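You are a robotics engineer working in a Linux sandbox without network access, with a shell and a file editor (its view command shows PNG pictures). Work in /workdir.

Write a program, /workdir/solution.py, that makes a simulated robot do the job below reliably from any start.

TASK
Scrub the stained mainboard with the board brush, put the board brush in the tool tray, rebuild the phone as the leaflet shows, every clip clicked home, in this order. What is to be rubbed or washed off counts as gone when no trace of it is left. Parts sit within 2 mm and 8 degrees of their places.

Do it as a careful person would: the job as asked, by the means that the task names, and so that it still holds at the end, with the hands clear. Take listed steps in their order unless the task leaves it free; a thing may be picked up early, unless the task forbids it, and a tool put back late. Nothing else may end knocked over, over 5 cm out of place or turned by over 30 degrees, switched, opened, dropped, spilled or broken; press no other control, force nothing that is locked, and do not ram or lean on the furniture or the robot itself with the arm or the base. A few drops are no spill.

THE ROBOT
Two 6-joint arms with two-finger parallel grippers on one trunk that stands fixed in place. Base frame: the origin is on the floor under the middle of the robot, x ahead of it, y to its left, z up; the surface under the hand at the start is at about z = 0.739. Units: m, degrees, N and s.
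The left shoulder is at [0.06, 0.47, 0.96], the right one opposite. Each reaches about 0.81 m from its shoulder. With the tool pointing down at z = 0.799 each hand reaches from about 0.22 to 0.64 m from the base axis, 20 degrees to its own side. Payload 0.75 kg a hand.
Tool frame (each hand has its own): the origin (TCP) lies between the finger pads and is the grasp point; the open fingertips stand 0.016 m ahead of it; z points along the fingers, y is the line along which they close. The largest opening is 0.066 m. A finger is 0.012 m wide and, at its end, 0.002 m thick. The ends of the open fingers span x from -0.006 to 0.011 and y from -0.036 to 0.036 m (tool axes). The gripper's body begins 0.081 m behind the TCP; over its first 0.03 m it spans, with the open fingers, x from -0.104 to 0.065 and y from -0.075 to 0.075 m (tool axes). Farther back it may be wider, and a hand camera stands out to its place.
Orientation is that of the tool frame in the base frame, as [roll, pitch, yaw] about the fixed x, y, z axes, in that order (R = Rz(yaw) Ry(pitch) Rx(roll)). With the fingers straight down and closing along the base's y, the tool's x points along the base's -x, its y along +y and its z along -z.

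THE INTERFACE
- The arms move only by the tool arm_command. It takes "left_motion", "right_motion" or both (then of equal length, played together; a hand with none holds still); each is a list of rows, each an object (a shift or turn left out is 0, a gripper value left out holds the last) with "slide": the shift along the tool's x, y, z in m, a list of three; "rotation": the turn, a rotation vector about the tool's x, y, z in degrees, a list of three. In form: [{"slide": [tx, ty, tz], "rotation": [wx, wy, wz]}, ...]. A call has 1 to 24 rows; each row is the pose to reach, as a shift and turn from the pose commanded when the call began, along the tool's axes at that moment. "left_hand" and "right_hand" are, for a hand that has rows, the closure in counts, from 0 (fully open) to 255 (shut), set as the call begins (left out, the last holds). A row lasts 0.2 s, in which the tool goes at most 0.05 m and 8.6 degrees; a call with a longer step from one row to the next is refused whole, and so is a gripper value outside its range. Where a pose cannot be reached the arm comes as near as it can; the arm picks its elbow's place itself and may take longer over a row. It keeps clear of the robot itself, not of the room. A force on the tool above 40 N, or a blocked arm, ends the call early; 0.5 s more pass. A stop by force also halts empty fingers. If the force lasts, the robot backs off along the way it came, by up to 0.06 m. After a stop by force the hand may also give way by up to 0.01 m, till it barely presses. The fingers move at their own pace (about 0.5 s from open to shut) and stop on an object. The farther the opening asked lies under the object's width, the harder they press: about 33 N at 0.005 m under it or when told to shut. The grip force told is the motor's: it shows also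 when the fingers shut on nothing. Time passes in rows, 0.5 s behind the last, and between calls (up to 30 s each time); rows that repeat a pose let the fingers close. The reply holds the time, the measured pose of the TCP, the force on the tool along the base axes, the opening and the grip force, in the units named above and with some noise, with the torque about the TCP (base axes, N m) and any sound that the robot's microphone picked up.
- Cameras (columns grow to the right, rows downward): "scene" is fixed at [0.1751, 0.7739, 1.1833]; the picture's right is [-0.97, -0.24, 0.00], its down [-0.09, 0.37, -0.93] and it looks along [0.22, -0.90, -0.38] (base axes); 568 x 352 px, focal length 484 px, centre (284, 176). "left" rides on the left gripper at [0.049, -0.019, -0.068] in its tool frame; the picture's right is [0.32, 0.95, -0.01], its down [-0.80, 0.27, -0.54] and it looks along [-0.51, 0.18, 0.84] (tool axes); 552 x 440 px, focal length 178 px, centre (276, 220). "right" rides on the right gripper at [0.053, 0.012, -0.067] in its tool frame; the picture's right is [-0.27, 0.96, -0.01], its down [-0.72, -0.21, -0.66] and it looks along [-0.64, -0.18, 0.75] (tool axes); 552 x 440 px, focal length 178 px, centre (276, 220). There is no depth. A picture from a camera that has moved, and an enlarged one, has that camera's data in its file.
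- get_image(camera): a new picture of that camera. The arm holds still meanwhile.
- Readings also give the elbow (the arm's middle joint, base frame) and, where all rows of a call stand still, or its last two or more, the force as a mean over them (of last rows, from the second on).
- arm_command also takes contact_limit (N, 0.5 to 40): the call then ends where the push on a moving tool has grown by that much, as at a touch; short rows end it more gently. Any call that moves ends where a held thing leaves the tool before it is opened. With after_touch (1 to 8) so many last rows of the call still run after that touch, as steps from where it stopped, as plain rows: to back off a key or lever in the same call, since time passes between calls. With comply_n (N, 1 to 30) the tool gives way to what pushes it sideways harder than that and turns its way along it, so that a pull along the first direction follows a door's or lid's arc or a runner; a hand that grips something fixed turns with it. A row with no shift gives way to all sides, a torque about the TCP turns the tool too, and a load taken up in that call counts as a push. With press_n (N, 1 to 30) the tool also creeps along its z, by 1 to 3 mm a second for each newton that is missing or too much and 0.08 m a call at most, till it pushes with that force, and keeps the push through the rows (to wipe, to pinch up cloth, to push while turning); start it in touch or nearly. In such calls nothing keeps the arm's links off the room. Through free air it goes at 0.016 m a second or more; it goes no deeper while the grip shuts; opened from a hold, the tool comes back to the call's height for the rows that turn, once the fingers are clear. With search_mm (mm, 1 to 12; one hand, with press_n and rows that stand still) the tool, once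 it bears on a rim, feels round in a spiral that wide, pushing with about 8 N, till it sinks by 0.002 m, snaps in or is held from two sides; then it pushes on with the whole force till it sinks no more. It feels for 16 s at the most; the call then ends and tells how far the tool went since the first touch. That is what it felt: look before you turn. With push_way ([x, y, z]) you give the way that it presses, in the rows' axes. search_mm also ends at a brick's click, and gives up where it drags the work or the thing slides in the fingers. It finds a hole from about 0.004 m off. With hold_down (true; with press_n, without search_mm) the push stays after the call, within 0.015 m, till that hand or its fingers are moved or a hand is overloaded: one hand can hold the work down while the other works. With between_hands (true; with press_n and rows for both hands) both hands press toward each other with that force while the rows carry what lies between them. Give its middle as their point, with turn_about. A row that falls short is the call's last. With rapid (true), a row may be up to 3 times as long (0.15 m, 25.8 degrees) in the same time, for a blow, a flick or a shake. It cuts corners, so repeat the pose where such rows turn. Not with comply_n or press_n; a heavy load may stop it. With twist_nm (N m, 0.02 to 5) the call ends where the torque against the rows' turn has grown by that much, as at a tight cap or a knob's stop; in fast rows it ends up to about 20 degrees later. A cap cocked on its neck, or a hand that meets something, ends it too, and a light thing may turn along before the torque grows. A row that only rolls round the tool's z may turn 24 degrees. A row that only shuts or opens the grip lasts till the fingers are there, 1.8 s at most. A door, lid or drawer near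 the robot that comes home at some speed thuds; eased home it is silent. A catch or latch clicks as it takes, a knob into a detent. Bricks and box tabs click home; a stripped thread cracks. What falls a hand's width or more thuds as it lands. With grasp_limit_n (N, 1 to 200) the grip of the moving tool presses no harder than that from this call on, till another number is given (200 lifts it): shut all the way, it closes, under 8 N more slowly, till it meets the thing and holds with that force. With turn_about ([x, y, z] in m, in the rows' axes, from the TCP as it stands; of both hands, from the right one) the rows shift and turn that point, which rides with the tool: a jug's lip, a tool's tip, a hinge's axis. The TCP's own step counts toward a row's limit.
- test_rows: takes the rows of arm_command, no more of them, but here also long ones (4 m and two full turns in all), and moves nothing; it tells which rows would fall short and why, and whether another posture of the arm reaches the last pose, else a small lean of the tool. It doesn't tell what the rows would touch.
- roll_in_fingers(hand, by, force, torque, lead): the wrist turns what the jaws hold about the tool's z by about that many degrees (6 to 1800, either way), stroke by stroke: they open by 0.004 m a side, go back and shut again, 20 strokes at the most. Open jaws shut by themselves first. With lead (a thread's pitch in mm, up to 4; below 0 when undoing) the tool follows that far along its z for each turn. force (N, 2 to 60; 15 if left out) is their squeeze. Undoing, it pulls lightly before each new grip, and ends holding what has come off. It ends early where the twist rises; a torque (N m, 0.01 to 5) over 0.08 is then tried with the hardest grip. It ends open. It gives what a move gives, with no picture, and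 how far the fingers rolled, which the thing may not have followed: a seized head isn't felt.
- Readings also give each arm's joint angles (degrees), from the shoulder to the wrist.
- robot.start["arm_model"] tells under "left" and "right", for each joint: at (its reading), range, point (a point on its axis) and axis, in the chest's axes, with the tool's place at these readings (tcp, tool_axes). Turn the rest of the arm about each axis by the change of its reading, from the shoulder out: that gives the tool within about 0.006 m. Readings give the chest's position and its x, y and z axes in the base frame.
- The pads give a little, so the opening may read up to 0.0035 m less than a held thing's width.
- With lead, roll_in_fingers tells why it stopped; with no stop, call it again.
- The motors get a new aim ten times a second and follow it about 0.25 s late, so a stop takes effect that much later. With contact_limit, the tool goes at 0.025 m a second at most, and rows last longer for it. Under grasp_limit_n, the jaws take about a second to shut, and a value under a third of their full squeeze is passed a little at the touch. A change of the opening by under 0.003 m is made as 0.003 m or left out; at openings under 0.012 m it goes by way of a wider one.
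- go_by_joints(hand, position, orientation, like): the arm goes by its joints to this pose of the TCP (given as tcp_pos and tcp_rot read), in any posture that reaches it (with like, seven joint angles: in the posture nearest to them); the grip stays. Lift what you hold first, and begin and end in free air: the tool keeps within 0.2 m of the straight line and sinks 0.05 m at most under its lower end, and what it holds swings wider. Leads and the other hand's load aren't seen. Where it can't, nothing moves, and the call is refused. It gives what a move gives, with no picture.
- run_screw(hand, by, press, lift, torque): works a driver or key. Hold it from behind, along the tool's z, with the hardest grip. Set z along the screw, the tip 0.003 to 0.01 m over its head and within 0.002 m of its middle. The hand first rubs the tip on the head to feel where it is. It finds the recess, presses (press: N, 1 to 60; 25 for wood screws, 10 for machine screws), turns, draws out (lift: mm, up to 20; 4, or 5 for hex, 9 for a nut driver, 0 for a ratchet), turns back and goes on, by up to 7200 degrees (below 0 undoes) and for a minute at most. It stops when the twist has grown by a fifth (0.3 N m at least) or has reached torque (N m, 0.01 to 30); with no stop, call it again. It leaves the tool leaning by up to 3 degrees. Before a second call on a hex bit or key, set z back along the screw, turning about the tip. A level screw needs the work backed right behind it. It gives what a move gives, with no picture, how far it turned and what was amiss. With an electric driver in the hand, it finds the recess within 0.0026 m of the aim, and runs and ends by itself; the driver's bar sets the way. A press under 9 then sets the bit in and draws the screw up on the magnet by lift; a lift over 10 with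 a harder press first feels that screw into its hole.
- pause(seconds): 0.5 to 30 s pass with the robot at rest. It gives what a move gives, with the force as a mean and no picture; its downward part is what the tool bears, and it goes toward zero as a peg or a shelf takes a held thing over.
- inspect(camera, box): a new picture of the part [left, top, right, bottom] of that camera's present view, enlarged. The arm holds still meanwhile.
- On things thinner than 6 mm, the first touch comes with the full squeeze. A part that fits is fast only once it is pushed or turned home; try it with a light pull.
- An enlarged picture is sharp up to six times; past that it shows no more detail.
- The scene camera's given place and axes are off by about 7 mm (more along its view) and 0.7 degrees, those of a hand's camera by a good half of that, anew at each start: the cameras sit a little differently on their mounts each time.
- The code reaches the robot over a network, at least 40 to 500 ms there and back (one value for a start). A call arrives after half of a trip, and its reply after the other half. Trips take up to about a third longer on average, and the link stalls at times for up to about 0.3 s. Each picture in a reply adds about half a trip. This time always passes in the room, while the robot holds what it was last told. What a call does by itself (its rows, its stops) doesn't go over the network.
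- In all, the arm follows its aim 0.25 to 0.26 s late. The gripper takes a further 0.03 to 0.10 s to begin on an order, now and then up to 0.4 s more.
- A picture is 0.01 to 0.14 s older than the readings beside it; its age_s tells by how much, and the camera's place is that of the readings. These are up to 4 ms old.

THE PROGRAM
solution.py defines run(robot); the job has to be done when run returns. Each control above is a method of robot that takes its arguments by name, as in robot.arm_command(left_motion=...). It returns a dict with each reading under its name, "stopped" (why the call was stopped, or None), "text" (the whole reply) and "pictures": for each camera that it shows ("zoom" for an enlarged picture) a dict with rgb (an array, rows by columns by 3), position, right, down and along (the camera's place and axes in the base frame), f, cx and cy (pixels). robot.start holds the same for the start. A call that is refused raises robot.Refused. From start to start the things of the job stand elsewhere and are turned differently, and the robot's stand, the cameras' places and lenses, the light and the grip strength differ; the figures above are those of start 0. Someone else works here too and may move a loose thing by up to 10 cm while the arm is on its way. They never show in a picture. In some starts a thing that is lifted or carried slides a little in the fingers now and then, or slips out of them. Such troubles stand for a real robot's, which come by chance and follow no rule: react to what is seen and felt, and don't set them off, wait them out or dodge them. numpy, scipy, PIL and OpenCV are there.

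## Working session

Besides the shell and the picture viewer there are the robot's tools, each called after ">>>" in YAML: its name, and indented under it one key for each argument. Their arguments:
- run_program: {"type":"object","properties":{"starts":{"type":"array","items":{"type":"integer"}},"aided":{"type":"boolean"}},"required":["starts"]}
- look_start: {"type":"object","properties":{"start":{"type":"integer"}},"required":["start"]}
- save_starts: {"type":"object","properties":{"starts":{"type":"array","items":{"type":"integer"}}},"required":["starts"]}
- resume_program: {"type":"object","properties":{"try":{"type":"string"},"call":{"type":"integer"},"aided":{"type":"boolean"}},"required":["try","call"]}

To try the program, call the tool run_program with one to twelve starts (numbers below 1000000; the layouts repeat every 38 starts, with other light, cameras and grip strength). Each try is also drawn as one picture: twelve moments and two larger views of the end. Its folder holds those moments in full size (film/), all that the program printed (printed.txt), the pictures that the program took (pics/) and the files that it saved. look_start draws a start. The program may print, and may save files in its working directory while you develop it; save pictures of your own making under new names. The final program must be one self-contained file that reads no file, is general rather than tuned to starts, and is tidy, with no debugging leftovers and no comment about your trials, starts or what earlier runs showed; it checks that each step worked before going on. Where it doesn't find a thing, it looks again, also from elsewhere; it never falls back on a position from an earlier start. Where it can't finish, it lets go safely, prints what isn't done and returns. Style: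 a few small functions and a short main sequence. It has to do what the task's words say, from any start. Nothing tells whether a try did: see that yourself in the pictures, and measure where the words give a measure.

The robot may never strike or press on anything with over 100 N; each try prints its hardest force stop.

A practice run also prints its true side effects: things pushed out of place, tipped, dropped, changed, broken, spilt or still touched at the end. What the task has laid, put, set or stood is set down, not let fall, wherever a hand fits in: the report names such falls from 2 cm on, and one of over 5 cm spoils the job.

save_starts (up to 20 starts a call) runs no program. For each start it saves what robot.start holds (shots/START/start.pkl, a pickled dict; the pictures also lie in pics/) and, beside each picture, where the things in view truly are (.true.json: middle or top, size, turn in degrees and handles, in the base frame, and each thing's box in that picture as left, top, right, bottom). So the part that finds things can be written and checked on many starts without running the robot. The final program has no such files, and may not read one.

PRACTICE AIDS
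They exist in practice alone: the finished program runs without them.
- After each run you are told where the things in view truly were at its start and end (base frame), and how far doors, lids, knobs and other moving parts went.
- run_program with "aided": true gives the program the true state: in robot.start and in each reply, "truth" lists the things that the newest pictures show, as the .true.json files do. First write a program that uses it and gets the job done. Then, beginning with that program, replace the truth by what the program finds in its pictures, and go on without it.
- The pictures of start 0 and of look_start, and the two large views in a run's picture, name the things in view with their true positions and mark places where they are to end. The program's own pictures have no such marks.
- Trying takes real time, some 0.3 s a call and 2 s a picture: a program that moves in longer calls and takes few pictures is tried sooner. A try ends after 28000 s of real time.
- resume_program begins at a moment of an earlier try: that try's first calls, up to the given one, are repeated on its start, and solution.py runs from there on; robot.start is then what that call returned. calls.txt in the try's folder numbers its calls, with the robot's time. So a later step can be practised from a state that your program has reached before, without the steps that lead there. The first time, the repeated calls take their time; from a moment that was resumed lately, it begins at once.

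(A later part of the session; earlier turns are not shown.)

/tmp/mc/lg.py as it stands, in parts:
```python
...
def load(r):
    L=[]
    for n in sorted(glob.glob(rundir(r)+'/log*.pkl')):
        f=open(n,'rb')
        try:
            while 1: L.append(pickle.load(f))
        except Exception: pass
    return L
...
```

View /workdir/v/a.png

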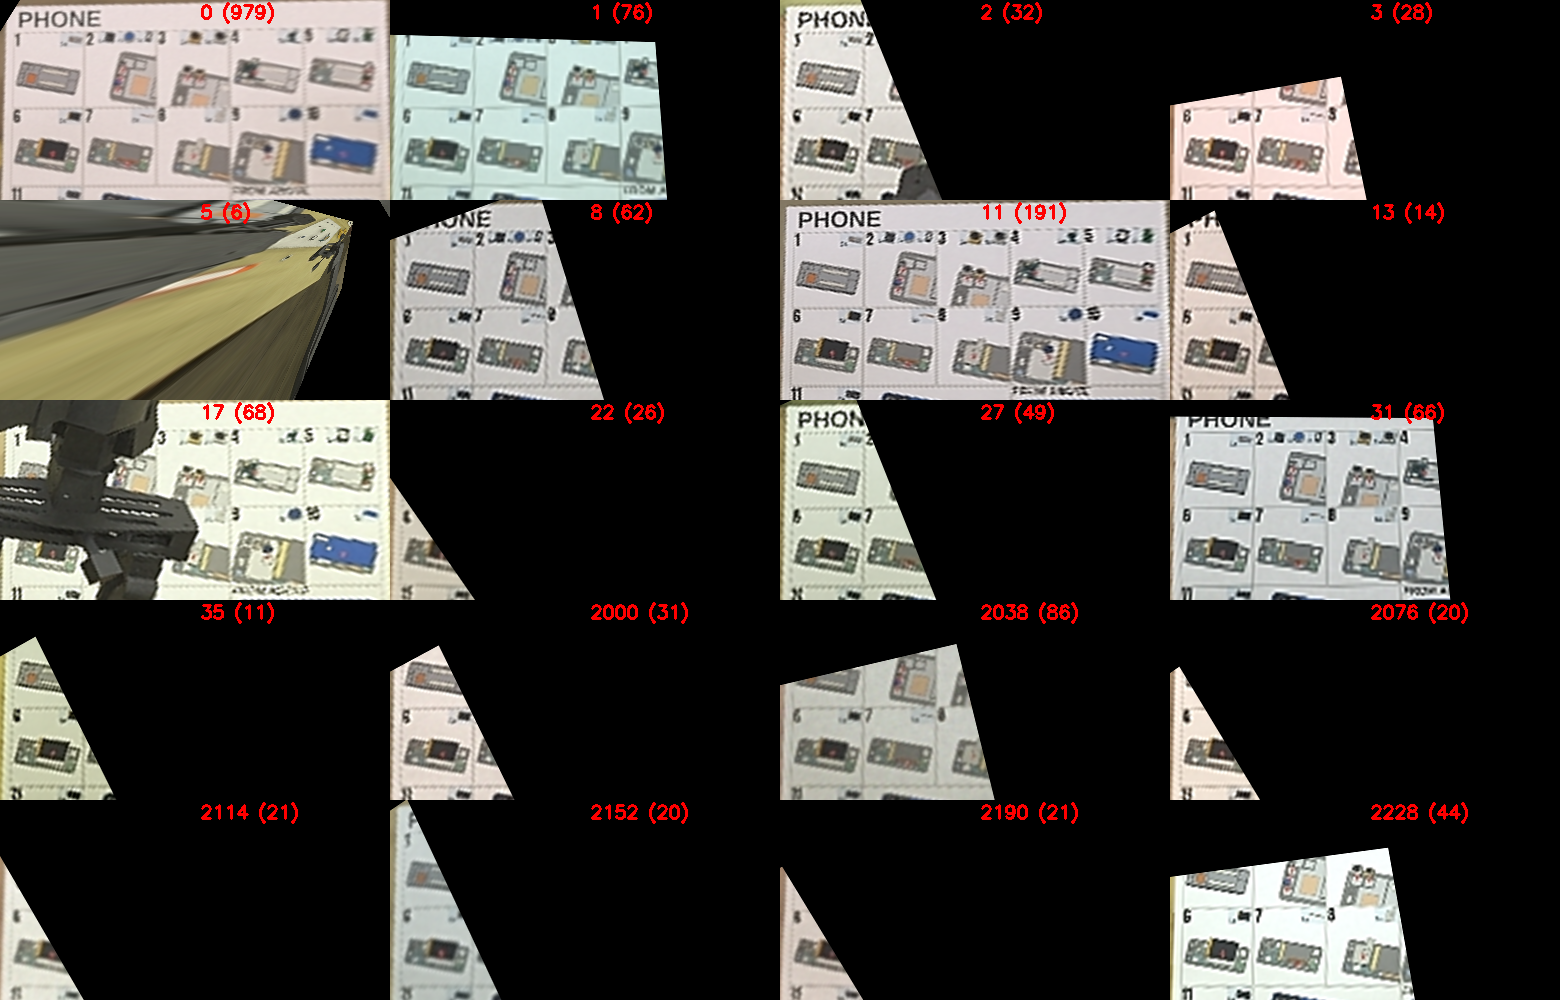

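>>> run_program:
  starts: [572,575,578,581,584,587,590,593,596,599,602,605]
  aided: false

```text
start 572: the program ran to its end; ended at 3807 s after 2446 calls; force stops 0; side effects: none; picture: runs/054_start572/film.png
truly, at the start (base frame, m): board brush middle [0.33, -0.02, 0.748], turned -95.0 degrees; stained mainboard middle [0.451, 0.106, 0.755], turned -101.0 degrees; tool tray top [0.24, -0.353, 0.744], turned -109.0 degrees; charging board middle [0.479, 0.03, 0.755], turned 67.0 degrees; flat battery middle [0.411, -0.424, 0.755], turned 58.0 degrees; main camera middle [0.514, 0.232, 0.743], turned 80.0 degrees; loudspeaker middle [0.413, 0.034, 0.755], turned -114.0 degrees; link ribbon middle [0.33, -0.403, 0.753], turned 78.0 degrees; board shield middle [0.335, -0.515, 0.753], turned 83.0 degrees; fingerprint sensor middle [0.405, -0.017, 0.754], turned -101.0 degrees; back cover middle [0.478, -0.496, 0.756], turned -116.0 degrees; camera bezel middle [0.398, -0.534, 0.753], turned 73.0 degrees; phone frame middle [0.453, -0.208, 0.765], turned -54.0 degrees; small parts tray middle [0.486, 0.049, 0.748], turned -101.0 degrees; phone jig middle [0.453, -0.208, 0.753], turned -54.0 degrees; tool tray middle [0.24, -0.353, 0.75], turned -109.0 degrees
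truly, at the end (base frame, m): board brush middle [0.24, -0.356, 0.752], turned -109.0 degrees; stained mainboard middle [0.436, -0.185, 0.765], turned -53.0 degrees; tool tray top [0.24, -0.353, 0.744], turned -109.0 degrees; charging board middle [0.478, -0.267, 0.765], turned -54.0 degrees; flat battery middle [0.464, -0.216, 0.765], turned -54.0 degrees; main camera middle [0.433, -0.144, 0.766], turned -54.0 degrees; loudspeaker middle [0.505, -0.248, 0.765], turned -54.0 degrees; link ribbon middle [0.446, -0.246, 0.767], turned 126.0 degrees; board shield middle [0.428, -0.174, 0.767], turned -54.0 degrees; fingerprint sensor middle [0.432, -0.179, 0.769], turned -105.0 degrees; back cover middle [0.453, -0.208, 0.769], turned -54.0 degrees; camera bezel middle [0.438, -0.15, 0.771], turned 126.0 degrees; tool tray middle [0.24, -0.353, 0.75], turned -109.0 degrees; large parts tray middle [0.403, -0.476, 0.748], turned -103.0 degrees; phone frame middle [0.453, -0.208, 0.765], turned -54.0 degrees; phone jig middle [0.453, -0.208, 0.753], turned -54.0 degrees
Trying again, as stopped in row 14 (right hand): the held thing left the tool; the commanded pose is now the measured one.
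Trying again, as stopped in row 5 (right hand): the held thing left the tool; the commanded pose is now the measured one.
Trying again, as the wrist cannot turn the board shield that far.
The job is done.

start 575: the program ran to its end; ended at 3785 s after 2595 calls; force stops 0; side effects: none; picture: runs/054_start575/film.png
truly, at the start (base frame, m): board brush middle [0.395, 0.081, 0.757], turned -105.0 degrees; stained mainboard middle [0.546, 0.259, 0.764], turned -101.0 degrees; tool tray top [0.334, -0.171, 0.753], turned -96.0 degrees; charging board middle [0.568, 0.173, 0.764], turned 56.0 degrees; flat battery middle [0.533, -0.268, 0.765], turned 70.0 degrees; main camera middle [0.436, 0.212, 0.752], turned 96.0 degrees; wide camera middle [0.335, 0.109, 0.752], turned -87.0 degrees; loudspeaker middle [0.514, 0.188, 0.764], turned -102.0 degrees; link ribbon middle [0.466, -0.241, 0.763], turned -112.0 degrees; board shield middle [0.45, -0.342, 0.763], turned -107.0 degrees; back cover middle [0.583, -0.345, 0.767], turned 61.0 degrees; camera bezel middle [0.506, -0.37, 0.764], turned 52.0 degrees; tool tray middle [0.334, -0.171, 0.758], turned -96.0 degrees; phone frame middle [0.531, -0.062, 0.773], turned -47.0 degrees; phone jig middle [0.531, -0.062, 0.762], turned -47.0 degrees; large parts tray middle [0.52, -0.318, 0.758], turned -112.0 degrees
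truly, at the end (base frame, m): board brush middle [0.332, -0.17, 0.76], turned -97.0 degrees; stained mainboard middle [0.512, -0.041, 0.774], turned -47.0 degrees; tool tray top [0.334, -0.171, 0.753], turned -96.0 degrees; earpiece middle [0.48, -0.018, 0.774], turned 133.0 degrees; coin motor middle [0.469, -0.03, 0.774], turned 71.0 degrees; charging board middle [0.564, -0.118, 0.774], turned -48.0 degrees; flat battery middle [0.544, -0.069, 0.774], turned -47.0 degrees; main camera middle [0.505, -0.001, 0.775], turned -47.0 degrees; wide camera middle [0.515, -0.012, 0.775], turned -137.0 degrees; selfie camera middle [0.491, -0.009, 0.774], turned 44.0 degrees; loudspeaker middle [0.588, -0.095, 0.774], turned -47.0 degrees; link ribbon middle [0.529, -0.1, 0.776], turned -47.0 degrees; board shield middle [0.503, -0.031, 0.776], turned -47.0 degrees; fingerprint sensor middle [0.507, -0.036, 0.778], turned 57.0 degrees; back cover middle [0.532, -0.062, 0.778], turned -47.0 degrees; camera bezel middle [0.509, -0.006, 0.78], turned 133.0 degrees
Trying again, as stopped in row 3 (right hand): the held thing left the tool; the commanded pose is now the measured one.
Trying again, as the fingers missed the back cover.
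The job is done.

start 578: the program ran to its end; ended at 2893 s after 2312 calls; force stops 0; side effects: none; picture: runs/054_start578/film.png
truly, at the start (base frame, m): board brush middle [0.315, 0.104, 0.755], turned -83.0 degrees; stained mainboard middle [0.425, 0.298, 0.762], turned -79.0 degrees; tool tray top [0.315, -0.17, 0.751], turned -87.0 degrees; charging board middle [0.479, 0.227, 0.762], turned -106.0 degrees; flat battery middle [0.494, -0.207, 0.763], turned -68.0 degrees; main camera middle [0.244, 0.343, 0.75], turned 83.0 degrees; selfie camera middle [0.503, 0.181, 0.762], turned -72.0 degrees; loudspeaker middle [0.418, 0.218, 0.762], turned 94.0 degrees; link ribbon middle [0.414, -0.214, 0.761], turned 96.0 degrees; board shield middle [0.453, -0.321, 0.761], turned -80.0 degrees; fingerprint sensor middle [0.427, 0.166, 0.761], turned -79.0 degrees; back cover middle [0.584, -0.255, 0.764], turned 98.0 degrees; camera bezel middle [0.521, -0.314, 0.761], turned -69.0 degrees; tool tray middle [0.315, -0.17, 0.757], turned -87.0 degrees; phone frame middle [0.489, 0.001, 0.772], turned -89.0 degrees; small parts tray middle [0.479, 0.257, 0.755], turned -79.0 degrees
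truly, at the end (base frame, m): board brush middle [0.321, -0.171, 0.759], turned -87.0 degrees; tool tray top [0.315, -0.17, 0.751], turned -87.0 degrees; main camera middle [0.511, 0.064, 0.774], turned -90.0 degrees; wide camera middle [0.511, 0.048, 0.773], turned -89.0 degrees; board shield middle [0.489, 0.043, 0.774], turned -89.0 degrees; fingerprint sensor middle [0.489, 0.036, 0.776], turned -65.0 degrees; back cover middle [0.49, 0.0, 0.776], turned -90.0 degrees; camera bezel middle [0.511, 0.056, 0.778], turned -89.0 degrees; small parts tray middle [0.48, 0.258, 0.755], turned -80.0 degrees; screen cloth middle [0.543, 0.505, 0.769], its own corners [[0.646, 0.52, 0.754], [0.606, 0.537, 0.749], [0.454, 0.567, 0.748], [0.564, 0.403, 0.754]], 24% lying open; large parts tray middle [0.506, -0.262, 0.756], turned -84.0 degrees; tool tray middle [0.315, -0.17, 0.757], turned -87.0 degrees; grey barrel plug middle [0.566, -0.403, 0.752], turned 69.0 degrees; red banana plug middle [0.552, -0.485, 0.752], turned 94.0 degrees; yellow banana plug middle [0.554, -0.504, 0.752], turned 94.0 degrees; black banana plug middle [0.555, -0.524, 0.752], turned 94.0 degrees
The job is done.

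start 581: the simulator could not run this start; take another

start 584: the simulator could not run this start; take another

start 587: the program ran to its end; ended at 3451 s after 2704 calls; force stops 1, the hardest at 40 N; side effects: none; picture: runs/054_start587/film.png
truly, at the start (base frame, m): board brush middle [0.315, 0.08, 0.752], turned -81.0 degrees; stained mainboard middle [0.403, 0.311, 0.758], turned -74.0 degrees; tool tray top [0.369, -0.181, 0.748], turned -73.0 degrees; coin motor middle [0.535, 0.27, 0.759], turned -54.0 degrees; charging board middle [0.46, 0.249, 0.759], turned 123.0 degrees; flat battery middle [0.567, -0.184, 0.76], turned -80.0 degrees; main camera middle [0.475, 0.169, 0.751], turned -174.0 degrees; wide camera middle [0.241, 0.35, 0.747], turned -62.0 degrees; selfie camera middle [0.492, 0.202, 0.759], turned 109.0 degrees; loudspeaker middle [0.4, 0.231, 0.759], turned -94.0 degrees; link ribbon middle [0.49, -0.21, 0.758], turned -68.0 degrees; board shield middle [0.561, -0.304, 0.758], turned -90.0 degrees; fingerprint sensor middle [0.417, 0.18, 0.758], turned -74.0 degrees; back cover middle [0.662, -0.207, 0.762], turned 105.0 degrees; camera bezel middle [0.617, -0.279, 0.759], turned -68.0 degrees; phone frame middle [0.523, 0.021, 0.768], turned -101.0 degrees
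truly, at the end (base frame, m): board brush middle [0.376, -0.183, 0.755], turned -73.0 degrees; tool tray top [0.369, -0.181, 0.748], turned -73.0 degrees; main camera middle [0.556, 0.079, 0.77], turned -100.0 degrees; wide camera middle [0.553, 0.064, 0.77], turned 169.0 degrees; board shield middle [0.53, 0.062, 0.771], turned -98.0 degrees; fingerprint sensor middle [0.529, 0.056, 0.773], turned -66.0 degrees; back cover middle [0.523, 0.021, 0.773], turned -99.0 degrees; camera bezel middle [0.554, 0.072, 0.775], turned -98.0 degrees; small parts tray middle [0.46, 0.276, 0.751], turned -74.0 degrees; screen cloth middle [0.485, 0.528, 0.765], its own corners [[0.583, 0.562, 0.75], [0.54, 0.571, 0.745], [0.386, 0.573, 0.745], [0.524, 0.431, 0.751]], 24% lying open; tool tray middle [0.369, -0.181, 0.753], turned -73.0 degrees; large parts tray middle [0.59, -0.232, 0.753], turned -69.0 degrees; grey barrel plug middle [0.674, -0.423, 0.748], turned 104.0 degrees; red banana plug middle [0.675, -0.443, 0.748], turned 104.0 degrees; yellow banana plug middle [0.68, -0.462, 0.748], turned 104.0 degrees; black banana plug middle [0.685, -0.482, 0.748], turned 104.0 degrees
Trying again, as stopped in row 2 (left hand): the force on the tool passed its limit at 40 N (the readings are from after the stop); the commanded pose is now the measured one.
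Trying again, as the fingers do not get round the back cover.
Trying again, as the fingers missed the back cover.
Trying again, as the back cover is not where it was.
The job is done.

start 590: the program ran to its end; ended at 3398 s after 2541 calls; force stops 0; side effects: none; picture: runs/054_start590/film.png
truly, at the start (base frame, m): board brush middle [0.293, 0.053, 0.739], turned -102.0 degrees; stained mainboard middle [0.386, 0.283, 0.746], turned -80.0 degrees; tool tray top [0.32, -0.179, 0.735], turned -81.0 degrees; earpiece middle [0.521, 0.176, 0.746], turned 101.0 degrees; coin motor middle [0.462, 0.165, 0.746], turned -80.0 degrees; charging board middle [0.44, 0.218, 0.746], turned 81.0 degrees; flat battery middle [0.541, -0.233, 0.747], turned 89.0 degrees; main camera middle [0.49, 0.15, 0.738], turned 139.0 degrees; wide camera middle [0.342, 0.203, 0.741], turned 93.0 degrees; loudspeaker middle [0.375, 0.207, 0.746], turned -53.0 degrees; link ribbon middle [0.46, -0.226, 0.745], turned 86.0 degrees; board shield middle [0.481, -0.336, 0.745], turned 101.0 degrees; fingerprint sensor middle [0.386, 0.152, 0.745], turned -80.0 degrees; back cover middle [0.614, -0.297, 0.749], turned 89.0 degrees; camera bezel middle [0.544, -0.345, 0.746], turned 68.0 degrees; screen cloth middle [0.482, 0.489, 0.752], its own corners [[0.582, 0.515, 0.737], [0.541, 0.527, 0.732], [0.387, 0.541, 0.732], [0.514, 0.389, 0.738]], 24% lying open
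truly, at the end (base frame, m): board brush middle [0.316, -0.181, 0.743], turned -81.0 degrees; stained mainboard middle [0.453, 0.002, 0.756], turned -28.0 degrees; tool tray top [0.32, -0.179, 0.735], turned -81.0 degrees; earpiece middle [0.416, 0.013, 0.756], turned 152.0 degrees; coin motor middle [0.408, -0.001, 0.756], turned 65.0 degrees; charging board middle [0.527, -0.054, 0.756], turned -30.0 degrees; flat battery middle [0.492, -0.014, 0.756], turned -28.0 degrees; main camera middle [0.433, 0.038, 0.757], turned 152.0 degrees; wide camera middle [0.447, 0.03, 0.757], turned 62.0 degrees; selfie camera middle [0.423, 0.026, 0.756], turned -119.0 degrees; loudspeaker middle [0.543, -0.025, 0.756], turned 149.0 degrees; link ribbon middle [0.488, -0.049, 0.758], turned 150.0 degrees; board shield middle [0.442, 0.008, 0.758], turned -27.0 degrees; fingerprint sensor middle [0.447, 0.005, 0.76], turned -59.0 degrees; back cover middle [0.479, -0.012, 0.76], turned -28.0 degrees; camera bezel middle [0.44, 0.034, 0.762], turned 152.0 degrees
The job is done.

start 593: the program ran to its end; ended at 3317 s after 2761 calls; force stops 0; side effects: none; picture: runs/054_start593/film.png
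truly, at the start (base frame, m): board brush middle [0.267, 0.131, 0.758], turned -79.0 degrees; stained mainboard middle [0.356, 0.355, 0.764], turned -73.0 degrees; tool tray top [0.348, -0.111, 0.754], turned -83.0 degrees; earpiece middle [0.502, 0.266, 0.765], turned -57.0 degrees; coin motor middle [0.446, 0.245, 0.765], turned 95.0 degrees; charging board middle [0.414, 0.295, 0.765], turned -61.0 degrees; flat battery middle [0.532, -0.132, 0.765], turned 98.0 degrees; main camera middle [0.352, 0.224, 0.757], turned 169.0 degrees; loudspeaker middle [0.357, 0.282, 0.765], turned 93.0 degrees; link ribbon middle [0.452, -0.144, 0.763], turned 99.0 degrees; board shield middle [0.498, -0.244, 0.763], turned 90.0 degrees; fingerprint sensor middle [0.374, 0.226, 0.764], turned 107.0 degrees; back cover middle [0.613, -0.176, 0.766], turned 99.0 degrees; camera bezel middle [0.555, -0.237, 0.764], turned 94.0 degrees; small parts tray middle [0.413, 0.321, 0.757], turned -73.0 degrees; tool tray middle [0.348, -0.111, 0.76], turned -83.0 degrees
truly, at the end (base frame, m): board brush middle [0.349, -0.112, 0.762], turned -82.0 degrees; stained mainboard middle [0.445, 0.087, 0.774], turned -33.0 degrees; tool tray top [0.352, -0.112, 0.754], turned -85.0 degrees; earpiece middle [0.409, 0.1, 0.775], turned -33.0 degrees; coin motor middle [0.4, 0.087, 0.775], turned 90.0 degrees; charging board middle [0.515, 0.025, 0.775], turned -35.0 degrees; flat battery middle [0.483, 0.068, 0.775], turned -33.0 degrees; main camera middle [0.428, 0.124, 0.776], turned 147.0 degrees; wide camera middle [0.441, 0.115, 0.776], turned 57.0 degrees; selfie camera middle [0.417, 0.113, 0.775], turned 57.0 degrees; loudspeaker middle [0.532, 0.053, 0.775], turned -31.0 degrees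; link ribbon middle [0.476, 0.033, 0.777], turned 147.0 degrees; board shield middle [0.434, 0.094, 0.777], turned -32.0 degrees; fingerprint sensor middle [0.44, 0.09, 0.779], turned 109.0 degrees; back cover middle [0.47, 0.071, 0.779], turned -33.0 degrees; camera bezel middle [0.435, 0.12, 0.781], turned 147.0 degrees
Trying again, as stopped in row 5 (right hand): the held thing left the tool; the commanded pose is now the measured one.
Trying again, as stopped in row 1 (right hand): the held thing left the tool; the commanded pose is now the measured one.
Trying again, as the back cover left the tool.
Trying again, as stopped in row 5 (left hand): the held thing left the tool; the commanded pose is now the measured one.
Trying again, as the back cover has swung round in the fingers.
Trying again, as the back cover left the tool.
The job is done.

start 596: the simulator could not run this start; take another

start 599: the simulator could not run this start; take another

start 602: the program ran to its end; ended at 2949 s after 2280 calls; force stops 0; side effects: none; picture: runs/054_start602/film.png
truly, at the start (base frame, m): board brush middle [0.304, 0.156, 0.74], turned -99.0 degrees; stained mainboard middle [0.412, 0.359, 0.747], turned -84.0 degrees; tool tray top [0.336, -0.119, 0.736], turned -90.0 degrees; earpiece middle [0.54, 0.242, 0.747], turned -84.0 degrees; coin motor middle [0.483, 0.238, 0.747], turned 96.0 degrees; charging board middle [0.458, 0.289, 0.748], turned 110.0 degrees; flat battery middle [0.511, -0.166, 0.748], turned 82.0 degrees; main camera middle [0.355, 0.411, 0.74], turned -151.0 degrees; wide camera middle [0.622, 0.104, 0.736], turned -45.0 degrees; loudspeaker middle [0.394, 0.281, 0.748], turned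 121.0 degrees; link ribbon middle [0.432, -0.176, 0.746], turned -83.0 degrees; board shield middle [0.476, -0.271, 0.746], turned -92.0 degrees; fingerprint sensor middle [0.403, 0.228, 0.747], turned -84.0 degrees; back cover middle [0.587, -0.206, 0.75], turned -101.0 degrees; camera bezel middle [0.529, -0.265, 0.747], turned -94.0 degrees; small parts tray middle [0.462, 0.315, 0.74], turned -84.0 degrees
truly, at the end (base frame, m): board brush middle [0.331, -0.12, 0.744], turned -90.0 degrees; stained mainboard middle [0.439, 0.353, 0.747], turned -89.0 degrees; earpiece middle [0.526, 0.101, 0.757], turned -134.0 degrees; coin motor middle [0.515, 0.113, 0.757], turned 157.0 degrees; charging board middle [0.479, 0.279, 0.748], turned 106.0 degrees; flat battery middle [0.511, -0.166, 0.748], turned 82.0 degrees; main camera middle [0.382, 0.409, 0.74], turned -179.0 degrees; wide camera middle [0.535, 0.067, 0.759], turned -44.0 degrees; selfie camera middle [0.537, 0.091, 0.758], turned -43.0 degrees; loudspeaker middle [0.415, 0.276, 0.748], turned 117.0 degrees; link ribbon middle [0.432, -0.176, 0.746], turned -83.0 degrees; board shield middle [0.476, -0.271, 0.746], turned -92.0 degrees; fingerprint sensor middle [0.419, 0.222, 0.747], turned -89.0 degrees; back cover middle [0.587, -0.206, 0.75], turned -101.0 degrees; camera bezel middle [0.529, -0.265, 0.747], turned -94.0 degrees; small parts tray middle [0.485, 0.304, 0.74], turned -89.0 degrees
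Trying again, as the selfie camera does not go home.
Trying again, as the fingers missed the main camera.
Trying again, as the fingers do not get round the main camera.
Trying again, as the fingers missed the main camera.
Trying again, as the fingers missed the main camera.
Trying again, as the fingers do not get round the main camera.
Trying again, as the fingers do not get round the main camera.
Trying again, as the fingers do not get round the main camera.
Trying again, as the fingers do not get round the main camera.
Trying again, as the fingers do not get round the main camera.
Trying again, as the fingers missed the main camera.
Trying again, as the fingers missed the main camera.
Trying again, as the fingers do not get round the main camera.
Trying again, as the fingers do not get round the main camera.
Trying again, as the fingers missed the main camera.
Trying again, as the fingers missed the main camera.
Trying again, as the fingers missed the main camera.
Trying again, as the fingers missed the main camera.
Trying again, as the fingers missed the main camera.
Trying again, as the fingers missed the main camera.
Giving up, as the fingers missed the main camera. Not done: fitting the main camera, fitting the stained mainboard, fitting the loudspeaker, fitting the charging board, fitting the flat battery, fitting the link ribbon, fitting the board shield, fitting the fingerprint sensor, checking the coin motor, checking the earpiece, fitting the back cover, fitting the camera bezel.

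start 605: the program ran to its end; ended at 2938 s after 2190 calls; force stops 0; side effects: none; picture: runs/054_start605/film.png
truly, at the start (base frame, m): board brush middle [0.285, -0.037, 0.74], turned -112.0 degrees; stained mainboard middle [0.471, 0.143, 0.746], turned -100.0 degrees; tool tray top [0.224, -0.307, 0.736], turned -99.0 degrees; charging board middle [0.497, 0.065, 0.747], turned 86.0 degrees; flat battery middle [0.386, -0.389, 0.747], turned -96.0 degrees; main camera middle [0.51, -0.146, 0.735], turned 139.0 degrees; wide camera middle [0.465, 0.001, 0.739], turned 36.0 degrees; loudspeaker middle [0.434, 0.07, 0.747], turned -116.0 degrees; link ribbon middle [0.305, -0.376, 0.746], turned 84.0 degrees; board shield middle [0.321, -0.494, 0.746], turned 62.0 degrees; back cover middle [0.457, -0.449, 0.749], turned 76.0 degrees; camera bezel middle [0.387, -0.5, 0.746], turned 77.0 degrees; phone frame middle [0.414, -0.168, 0.756], turned -88.0 degrees; phone jig middle [0.414, -0.168, 0.745], turned -88.0 degrees; tool tray middle [0.224, -0.307, 0.742], turned -99.0 degrees; small parts tray middle [0.507, 0.086, 0.739], turned -100.0 degrees
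truly, at the end (base frame, m): board brush middle [0.236, -0.31, 0.742], turned -95.0 degrees; stained mainboard middle [0.412, -0.139, 0.756], turned -88.0 degrees; tool tray top [0.224, -0.307, 0.736], turned -99.0 degrees; earpiece middle [0.403, -0.101, 0.757], turned -88.0 degrees; charging board middle [0.401, -0.23, 0.757], turned -88.0 degrees; main camera middle [0.433, -0.104, 0.758], turned -177.0 degrees; wide camera middle [0.434, -0.119, 0.758], turned 0.0 degrees; loudspeaker middle [0.434, -0.23, 0.757], turned -88.0 degrees; board shield middle [0.412, -0.126, 0.759], turned -89.0 degrees; fingerprint sensor middle [0.412, -0.132, 0.761], turned 54.0 degrees; back cover middle [0.413, -0.168, 0.761], turned -88.0 degrees; camera bezel middle [0.433, -0.111, 0.763], turned 92.0 degrees; large parts tray middle [0.385, -0.44, 0.74], turned -96.0 degrees; tool tray middle [0.224, -0.307, 0.742], turned -99.0 degrees; grey barrel plug middle [0.398, -0.621, 0.737], turned 38.0 degrees; phone frame middle [0.413, -0.168, 0.756], turned -88.0 degrees
Trying again, as the selfie camera left the tool.
The job is done.
```

```bash
cd /workdir; for d in runs/054*; do echo "$d: $(ls $d | tr '\n' ' ') pics $(ls $d/pics 2>/dev/null | wc -l) calls $(wc -l < $d/calls.txt 2>/dev/null) snaps $(grep -c snap $d/calls.txt) pops $(grep -c 'pop' $d/calls.txt)"; done; df -h /workdir | tail -1; free -m | head -2; head -c 900 runs/054_start602/calls.txt; echo; tail -3 runs/054_start602/calls.txt | cut -c1-300; ls runs/054_start602/pics | tail -5; du -sh runs/054_start602 runs/053_start533
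```

```text
runs/054_start572: calls.txt film film.png pics printed.txt solution.py  pics 1692 calls 2446 snaps 0 pops 0
runs/054_start575: calls.txt film film.png pics printed.txt solution.py  pics 1726 calls 2595 snaps 0 pops 0
runs/054_start578: calls.txt film film.png pics printed.txt solution.py  pics 1486 calls 2312 snaps 0 pops 0
runs/054_start581: pics printed.txt solution.py  pics 1800 calls  snaps  pops 
runs/054_start584: pics printed.txt solution.py  pics 1504 calls  snaps  pops 
runs/054_start587: calls.txt film film.png pics printed.txt solution.py  pics 1696 calls 2704 snaps 0 pops 0
runs/054_start590: calls.txt film film.png pics printed.txt solution.py  pics 1610 calls 2541 snaps 0 pops 0
runs/054_start593: calls.txt film film.png pics printed.txt solution.py  pics 1762 calls 2761 snaps 0 pops 0
runs/054_start596: pics printed.txt solution.py  pics 1640 calls  snaps  pops 
runs/054_start599: pics printed.txt solution.py  pics 1784 calls  snaps  pops 
runs/054_start602: calls.txt film film.png pics printed.txt solution.py  pics 1346 calls 2280 snaps 0 pops 0
runs/054_start605: calls.txt film film.png pics printed.txt solution.py  pics 1434 calls 2190 snaps 0 pops 0
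/dev/vda        252G   52G   30G  64% /
               total        used        free      shared  buff/cache   available
Mem:            3984         442        2517          13        1340        3542
1 1.4 s go_by_joints
2 3.5 s go_by_joints
3 6.5 s arm_command
4 7.5 s pause
5 7.6 s get_image
6 7.7 s inspect
7 7.8 s inspect
8 8.0 s inspect
9 8.1 s inspect
10 11.5 s arm_command
11 12.6 s pause
12 12.6 s inspect
13 18.6 s arm_command
14 19.8 s arm_command
15 19.8 s inspect
16 19.9 s inspect
17 21.2 s arm_command
18 21.3 s inspect
19 21.4 s inspect
20 23.1 s arm_command
21 23.1 s inspect
22 26.4 s arm_command
23 27.4 s pause
24 27.5 s inspect
25 27.6 s inspect
26 31.8 s arm_command
27 32.8 s pause
28 32.9 s inspect
29 33.0 s inspect
30 38.9 s arm_command
31 40.0 s pause
32 40.1 s inspect
33 40.2 s inspect
34 44.1 s arm_command
35 45.2 s pause
36 45.2 s inspect
37 45.4 s inspect
38 47.5 s arm_command
39 48.5 s pause
40 48.6 s inspect
41 48.7 s inspect
42 50.6 s arm_command
43 52.6 s go_by_joints
44 53.7 s go_by_joints
45 56.5 s arm_command
46 57.7 s arm_command
47 57.8 s inspect
48 57.9 
2278 2946.7 s arm_command
2279 2948.2 s go_by_joints
2280 2949.0 s go_by_joints
994_zoom.png
997_zoom.json
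997_zoom.png
998_zoom.json
998_zoom.png
198M	runs/054_start602
374M	runs/053_start533bash: runs/054_start581/calls.txt: No such file or directory
grep: runs/054_start581/calls.txt: No such file or directory
grep: runs/054_start581/calls.txt: No such file or directory
bash: runs/054_start584/calls.txt: No such file or directory
grep: runs/054_start584/calls.txt: No such file or directory
grep: runs/054_start584/calls.txt: No such file or directory
bash: runs/054_start596/calls.txt: No such file or directory
grep: runs/054_start596/calls.txt: No such file or directory
grep: runs/054_start596/calls.txt: No such file or directory
bash: runs/054_start599/calls.txt: No such file or directory
grep: runs/054_start599/calls.txt: No such file or directory
grep: runs/054_start599/calls.txt: No such file or directory
```

View /workdir/runs/054_start602/film.png

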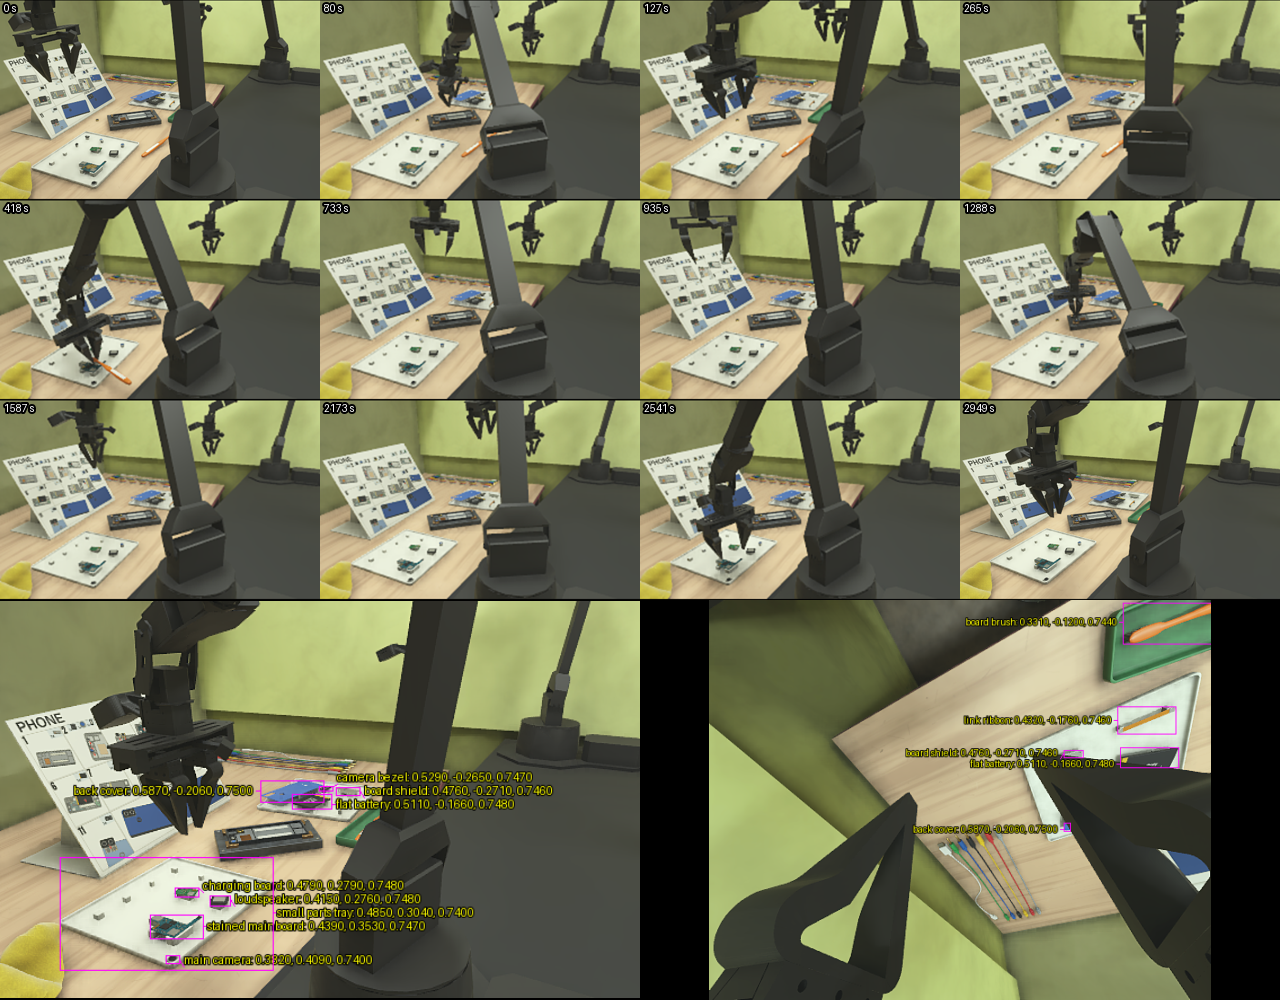

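```bash
cd /workdir && for s in 581 584 596 599; do d=runs/054_start$s; echo "== $s"; cat $d/printed.txt | cut -c1-200; ls $d/pics | sed 's/_.*//' | sort -n | tail -1; ls -l --time-style=full-iso $d | awk '{print $7,$9}' | tr '\n' ' '; echo; done; for d in runs/054*; do echo $d $(ls $d/pics | sed 's/_.*//' | sort -n | tail -1) $(ls -lt --time-style=full-iso $d/pics | sed -n '2p;$p' | awk '{print substr($7,1,8)}') $(stat -c %y $d/printed.txt | cut -c12-19); done; cat runs/054_start581/pics/$(ls runs/054_start581/pics | sort -n | grep json | tail -1)
```

```text
== 581
Trying again, as stopped in row 1 (left hand): the held thing left the tool; the commanded pose is now the measured one.
Trying again, as stopped in row 15 (right hand): the held thing left the tool; the commanded pose is now the measured one.
Trying again, as stopped in row 15 (right hand): the held thing left the tool; the commanded pose is now the measured one.
Trying again, as the fingers missed the board shield.
Trying again, as the fingers missed the board shield.
Trying again, as the board shield left the tool.
Trying again, as the fingers missed the board shield.
Trying again, as the fingers missed the board shield.
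Trying again, as the fingers missed the board shield.
Trying again, as the fingers missed the board shield.
2860
  20:18:05.552674061 pics 20:05:56.006905480 printed.txt 19:01:33.440059179 solution.py 
== 584
Trying again, as stopped in row 6 (right hand): the held thing left the tool; the commanded pose is now the measured one.
Trying again, as the fingers do not get round the link ribbon.
2665
  20:18:13.487209497 pics 19:58:46.798887377 printed.txt 19:01:47.041213527 solution.py 
== 596
Trying again, as stopped in row 15 (left hand): the held thing left the tool; the commanded pose is now the measured one.
Trying again, as stopped in row 5 (right hand): the held thing left the tool; the commanded pose is now the measured one.
Trying again, as stopped in row 6 (right hand): the held thing left the tool; the commanded pose is now the measured one.
Trying again, as the back cover left the tool.
Trying again, as stopped in row 7 (right hand): the held thing left the tool; the commanded pose is now the measured one.
2631
  20:18:19.086207271 pics 20:18:22.896040606 printed.txt 19:02:20.740484751 solution.py 
== 599
Trying again, as stopped in row 1 (right hand): the held thing left the tool; the commanded pose is now the measured one.
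Giving up, as the fingerprint sensor is nowhere to be seen. Not done: fitting the fingerprint sensor, checking the coin motor, checking the earpiece, fitting the back cover, fitting the camera bezel.
2756
  20:17:38.415622981 pics 20:17:41.054935218 printed.txt 19:00:28.031614915 solution.py 
runs/054_start572 2520 00:00:00 00:00:00 20:15:30
runs/054_start575 2670 00:00:00 00:00:00 20:12:07
runs/054_start578 2382 00:00:00 00:00:00 20:02:53
runs/054_start581 2860 00:00:00 00:00:00 20:05:56
runs/054_start584 2665 00:00:00 00:00:00 19:58:46
runs/054_start587 2776 00:00:00 00:00:00 20:10:31
runs/054_start590 2614 00:00:00 00:00:00 20:14:01
runs/054_start593 2834 00:00:00 00:00:00 20:07:43
runs/054_start596 2631 00:00:00 00:00:00 20:18:22
runs/054_start599 2756 00:00:00 00:00:00 20:17:41
runs/054_start602 2347 00:00:00 00:00:00 20:03:58
runs/054_start605 2260 00:00:00 00:00:00 19:59:40
{"position": [0.4768, -0.0698, 0.8433], "right": [-0.3617, 0.9292, 0.0758], "down": [0.5012, 0.1253, 0.8562], "along": [0.7861, 0.3477, -0.511], "f": 202.0, "cx": 276.0, "cy": 220.0, "age_s": 0.119}
```

```bash
cd /workdir && cat > mont.py <<'E'
"""mont.py RUNDIR from to [step]: montage of pictures"""
import sys, glob, cv2, numpy as np, os
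d, a, b = sys.argv[1], int(sys.argv[2]), int(sys.argv[3]); st = int(sys.argv[4]) if sys.argv[4:] else 1
fs = sorted((int(os.path.basename(f).split('_')[0]), f) for f in glob.glob('runs/%s/pics/*.png' % d))
fs = (fs[a:b or None] if a < 0 else [x for x in fs if a <= x[0] <= b])[::st][:30]
out = []
for n, f in fs:
    im = cv2.resize(cv2.imread(f), (276, 220), interpolation=cv2.INTER_AREA); cv2.putText(im, str(n), (2, 14), 0, .5, (0, 0, 255), 2); out.append(im)
out += [0 * out[0]] * (-len(out) % 6)
cv2.imwrite(sys.argv[5] if sys.argv[5:] else 'v/a.png', np.vstack([np.hstack(out[i:i + 6]) for i in range(0, len(out), 6)]))
E
timeout 60 python3 mont.py 054_start602 -30 0
```

```text
(no output)
```

View /workdir/v/a.png

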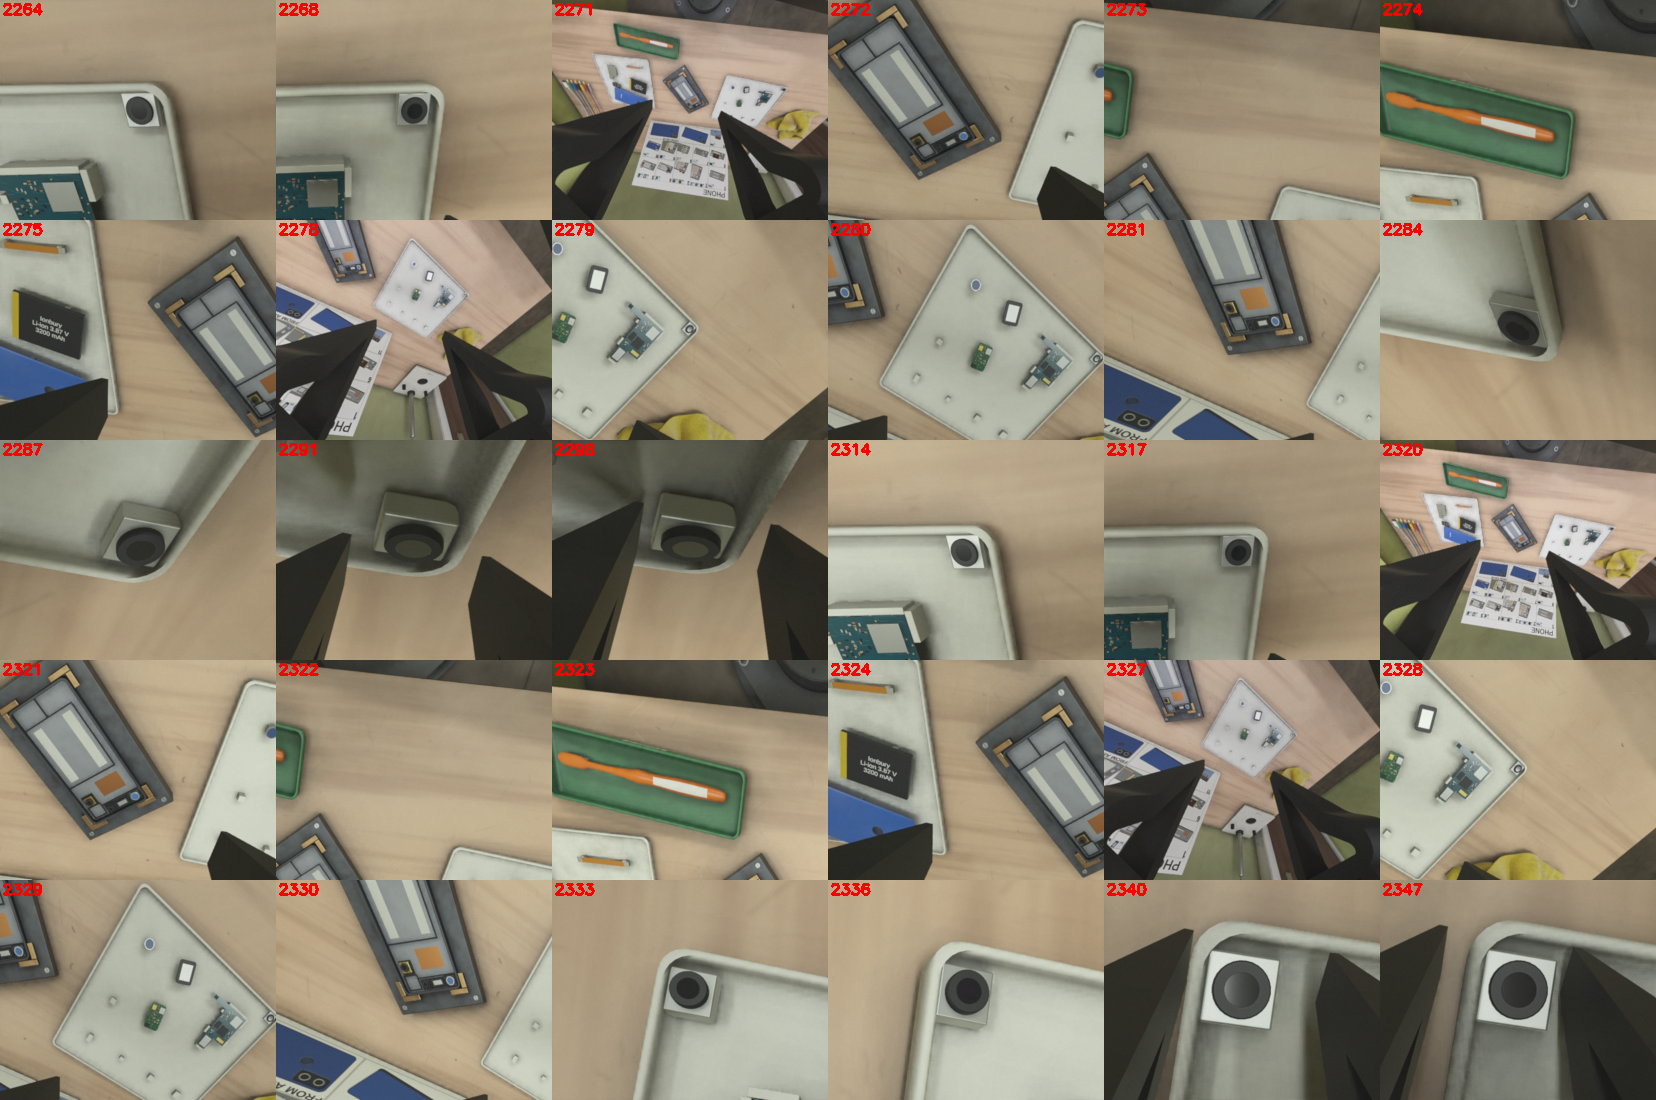

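```bash
cd /workdir; grep -h "main camera" runs/051_start488/log.txt | grep "INSPECT\|TROUBLE\|PICK\|GRIP" | head -12 | cut -c1-200; python3 - <<'E'
import json,glob,numpy as np
for n in list(range(38))+[2000,2038,2076]:
    T={}
    for f in glob.glob('/workdir/shots/%d/pics/*.true.json'%n):
        for t in json.load(open(f))['things']: T[t['name']]=t
    o=[]
    for c in ('main camera','wide camera'):
        for tr in ('small parts tray','large parts tray'):
            if c in T and tr in T:
                a=np.radians(T[tr]['yaw']);d=np.subtract(T[c]['centre'],T[tr]['centre'])[:2]*1000
                r=np.array([d[0]*np.cos(a)+d[1]*np.sin(a),-d[0]*np.sin(a)+d[1]*np.cos(a)]);g=np.array(T[tr]['size'][:2])*500-abs(r)
                if g.min()>-15 and g.min()<25: o.append((c,tr[:5],g.round().tolist(),T[c]['foot_top_z'],T[tr]['foot_top_z']))
    if o or n==32: print(n,o, T.get('main camera',{}).get('centre') if n==32 else '')
E
timeout 60 python3 mont.py 054_start602 1330 1420 1 v/b.png; ls runs/054_start599/pics | grep "png" | grep -v zoom | sort -n | sed 's/.png//' | tail -62 | tr '\n' ' '
```

```text
[1029 1398s] INSPECT 150 main camera h280 score 1.35 like 2 [352.4 410.2   3.7] off 2 tilt 2 yaw 29 true [356. 411.] 0 -151.0
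[1035 1412s] INSPECT 151 main camera h56 score 1.35 like 2 [353.6 409.6   2.6] off 1 tilt 2 yaw 29 true [356. 411.] 0 -151.0
[1087 1471s] TROUBLE the fingers do not get round the main camera
[1097 1485s] INSPECT 156 main camera h56 score 1.33 like 2 [355.  409.4   2.8] off 1 tilt 2 yaw 29 true [357. 410.] 0 -151.0
4 [('wide camera', 'small', [105.0, 19.0], [0.74, 0.747], [0.736, 0.751])] 
9 [('wide camera', 'small', [74.0, 11.0], [0.752, 0.758], [0.748, 0.763])] 
12 [('wide camera', 'small', [40.0, 18.0], [0.745, 0.751], [0.741, 0.756])] 
18 [('wide camera', 'small', [106.0, 23.0], [0.74, 0.747], [0.736, 0.751])] 
21 [('main camera', 'small', [16.0, 21.0], [0.737, 0.743], [0.733, 0.748])] 
27 [('main camera', 'small', [25.0, 53.0], [0.737, 0.744], [0.733, 0.748])] 
29 [('main camera', 'small', [77.0, 24.0], [0.738, 0.744], [0.734, 0.749]), ('wide camera', 'small', [24.0, 39.0], [0.737, 0.749], [0.734, 0.749])] 
32 [('main camera', 'small', [12.0, 14.0], [0.737, 0.743], [0.733, 0.748])] [0.355, 0.411, 0.74]
36 [('wide camera', 'small', [1.0, 45.0], [0.754, 0.761], [0.744, 0.759])] 
232_left 354_right 369_right 406_right 450_left 457_left 507_right 621_left 629_left 689_right 794_left 801_left 851_right 978_left 985_left 1054_left 1061_left 1098_left 1108_right 1330_left 1338_left 1386_right 1486_left 1493_left 1534_left 1544_right 1647_left 1655_left 1696_right 1815_left 1822_left 1875_right 1978_right 2092_right 2242_right 2250_right 2290_right 2297_right 2440_right 2447_right 2454_right 2461_right 2468_right 2475_right 2485_left 2492_left 2499_left 2507_left 2514_left 2521_left 2605_right 2612_right 2619_right 2627_right 2634_right 2641_right 2651_left 2658_left 2665_left 2672_left 2679_left 2686_left 
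```

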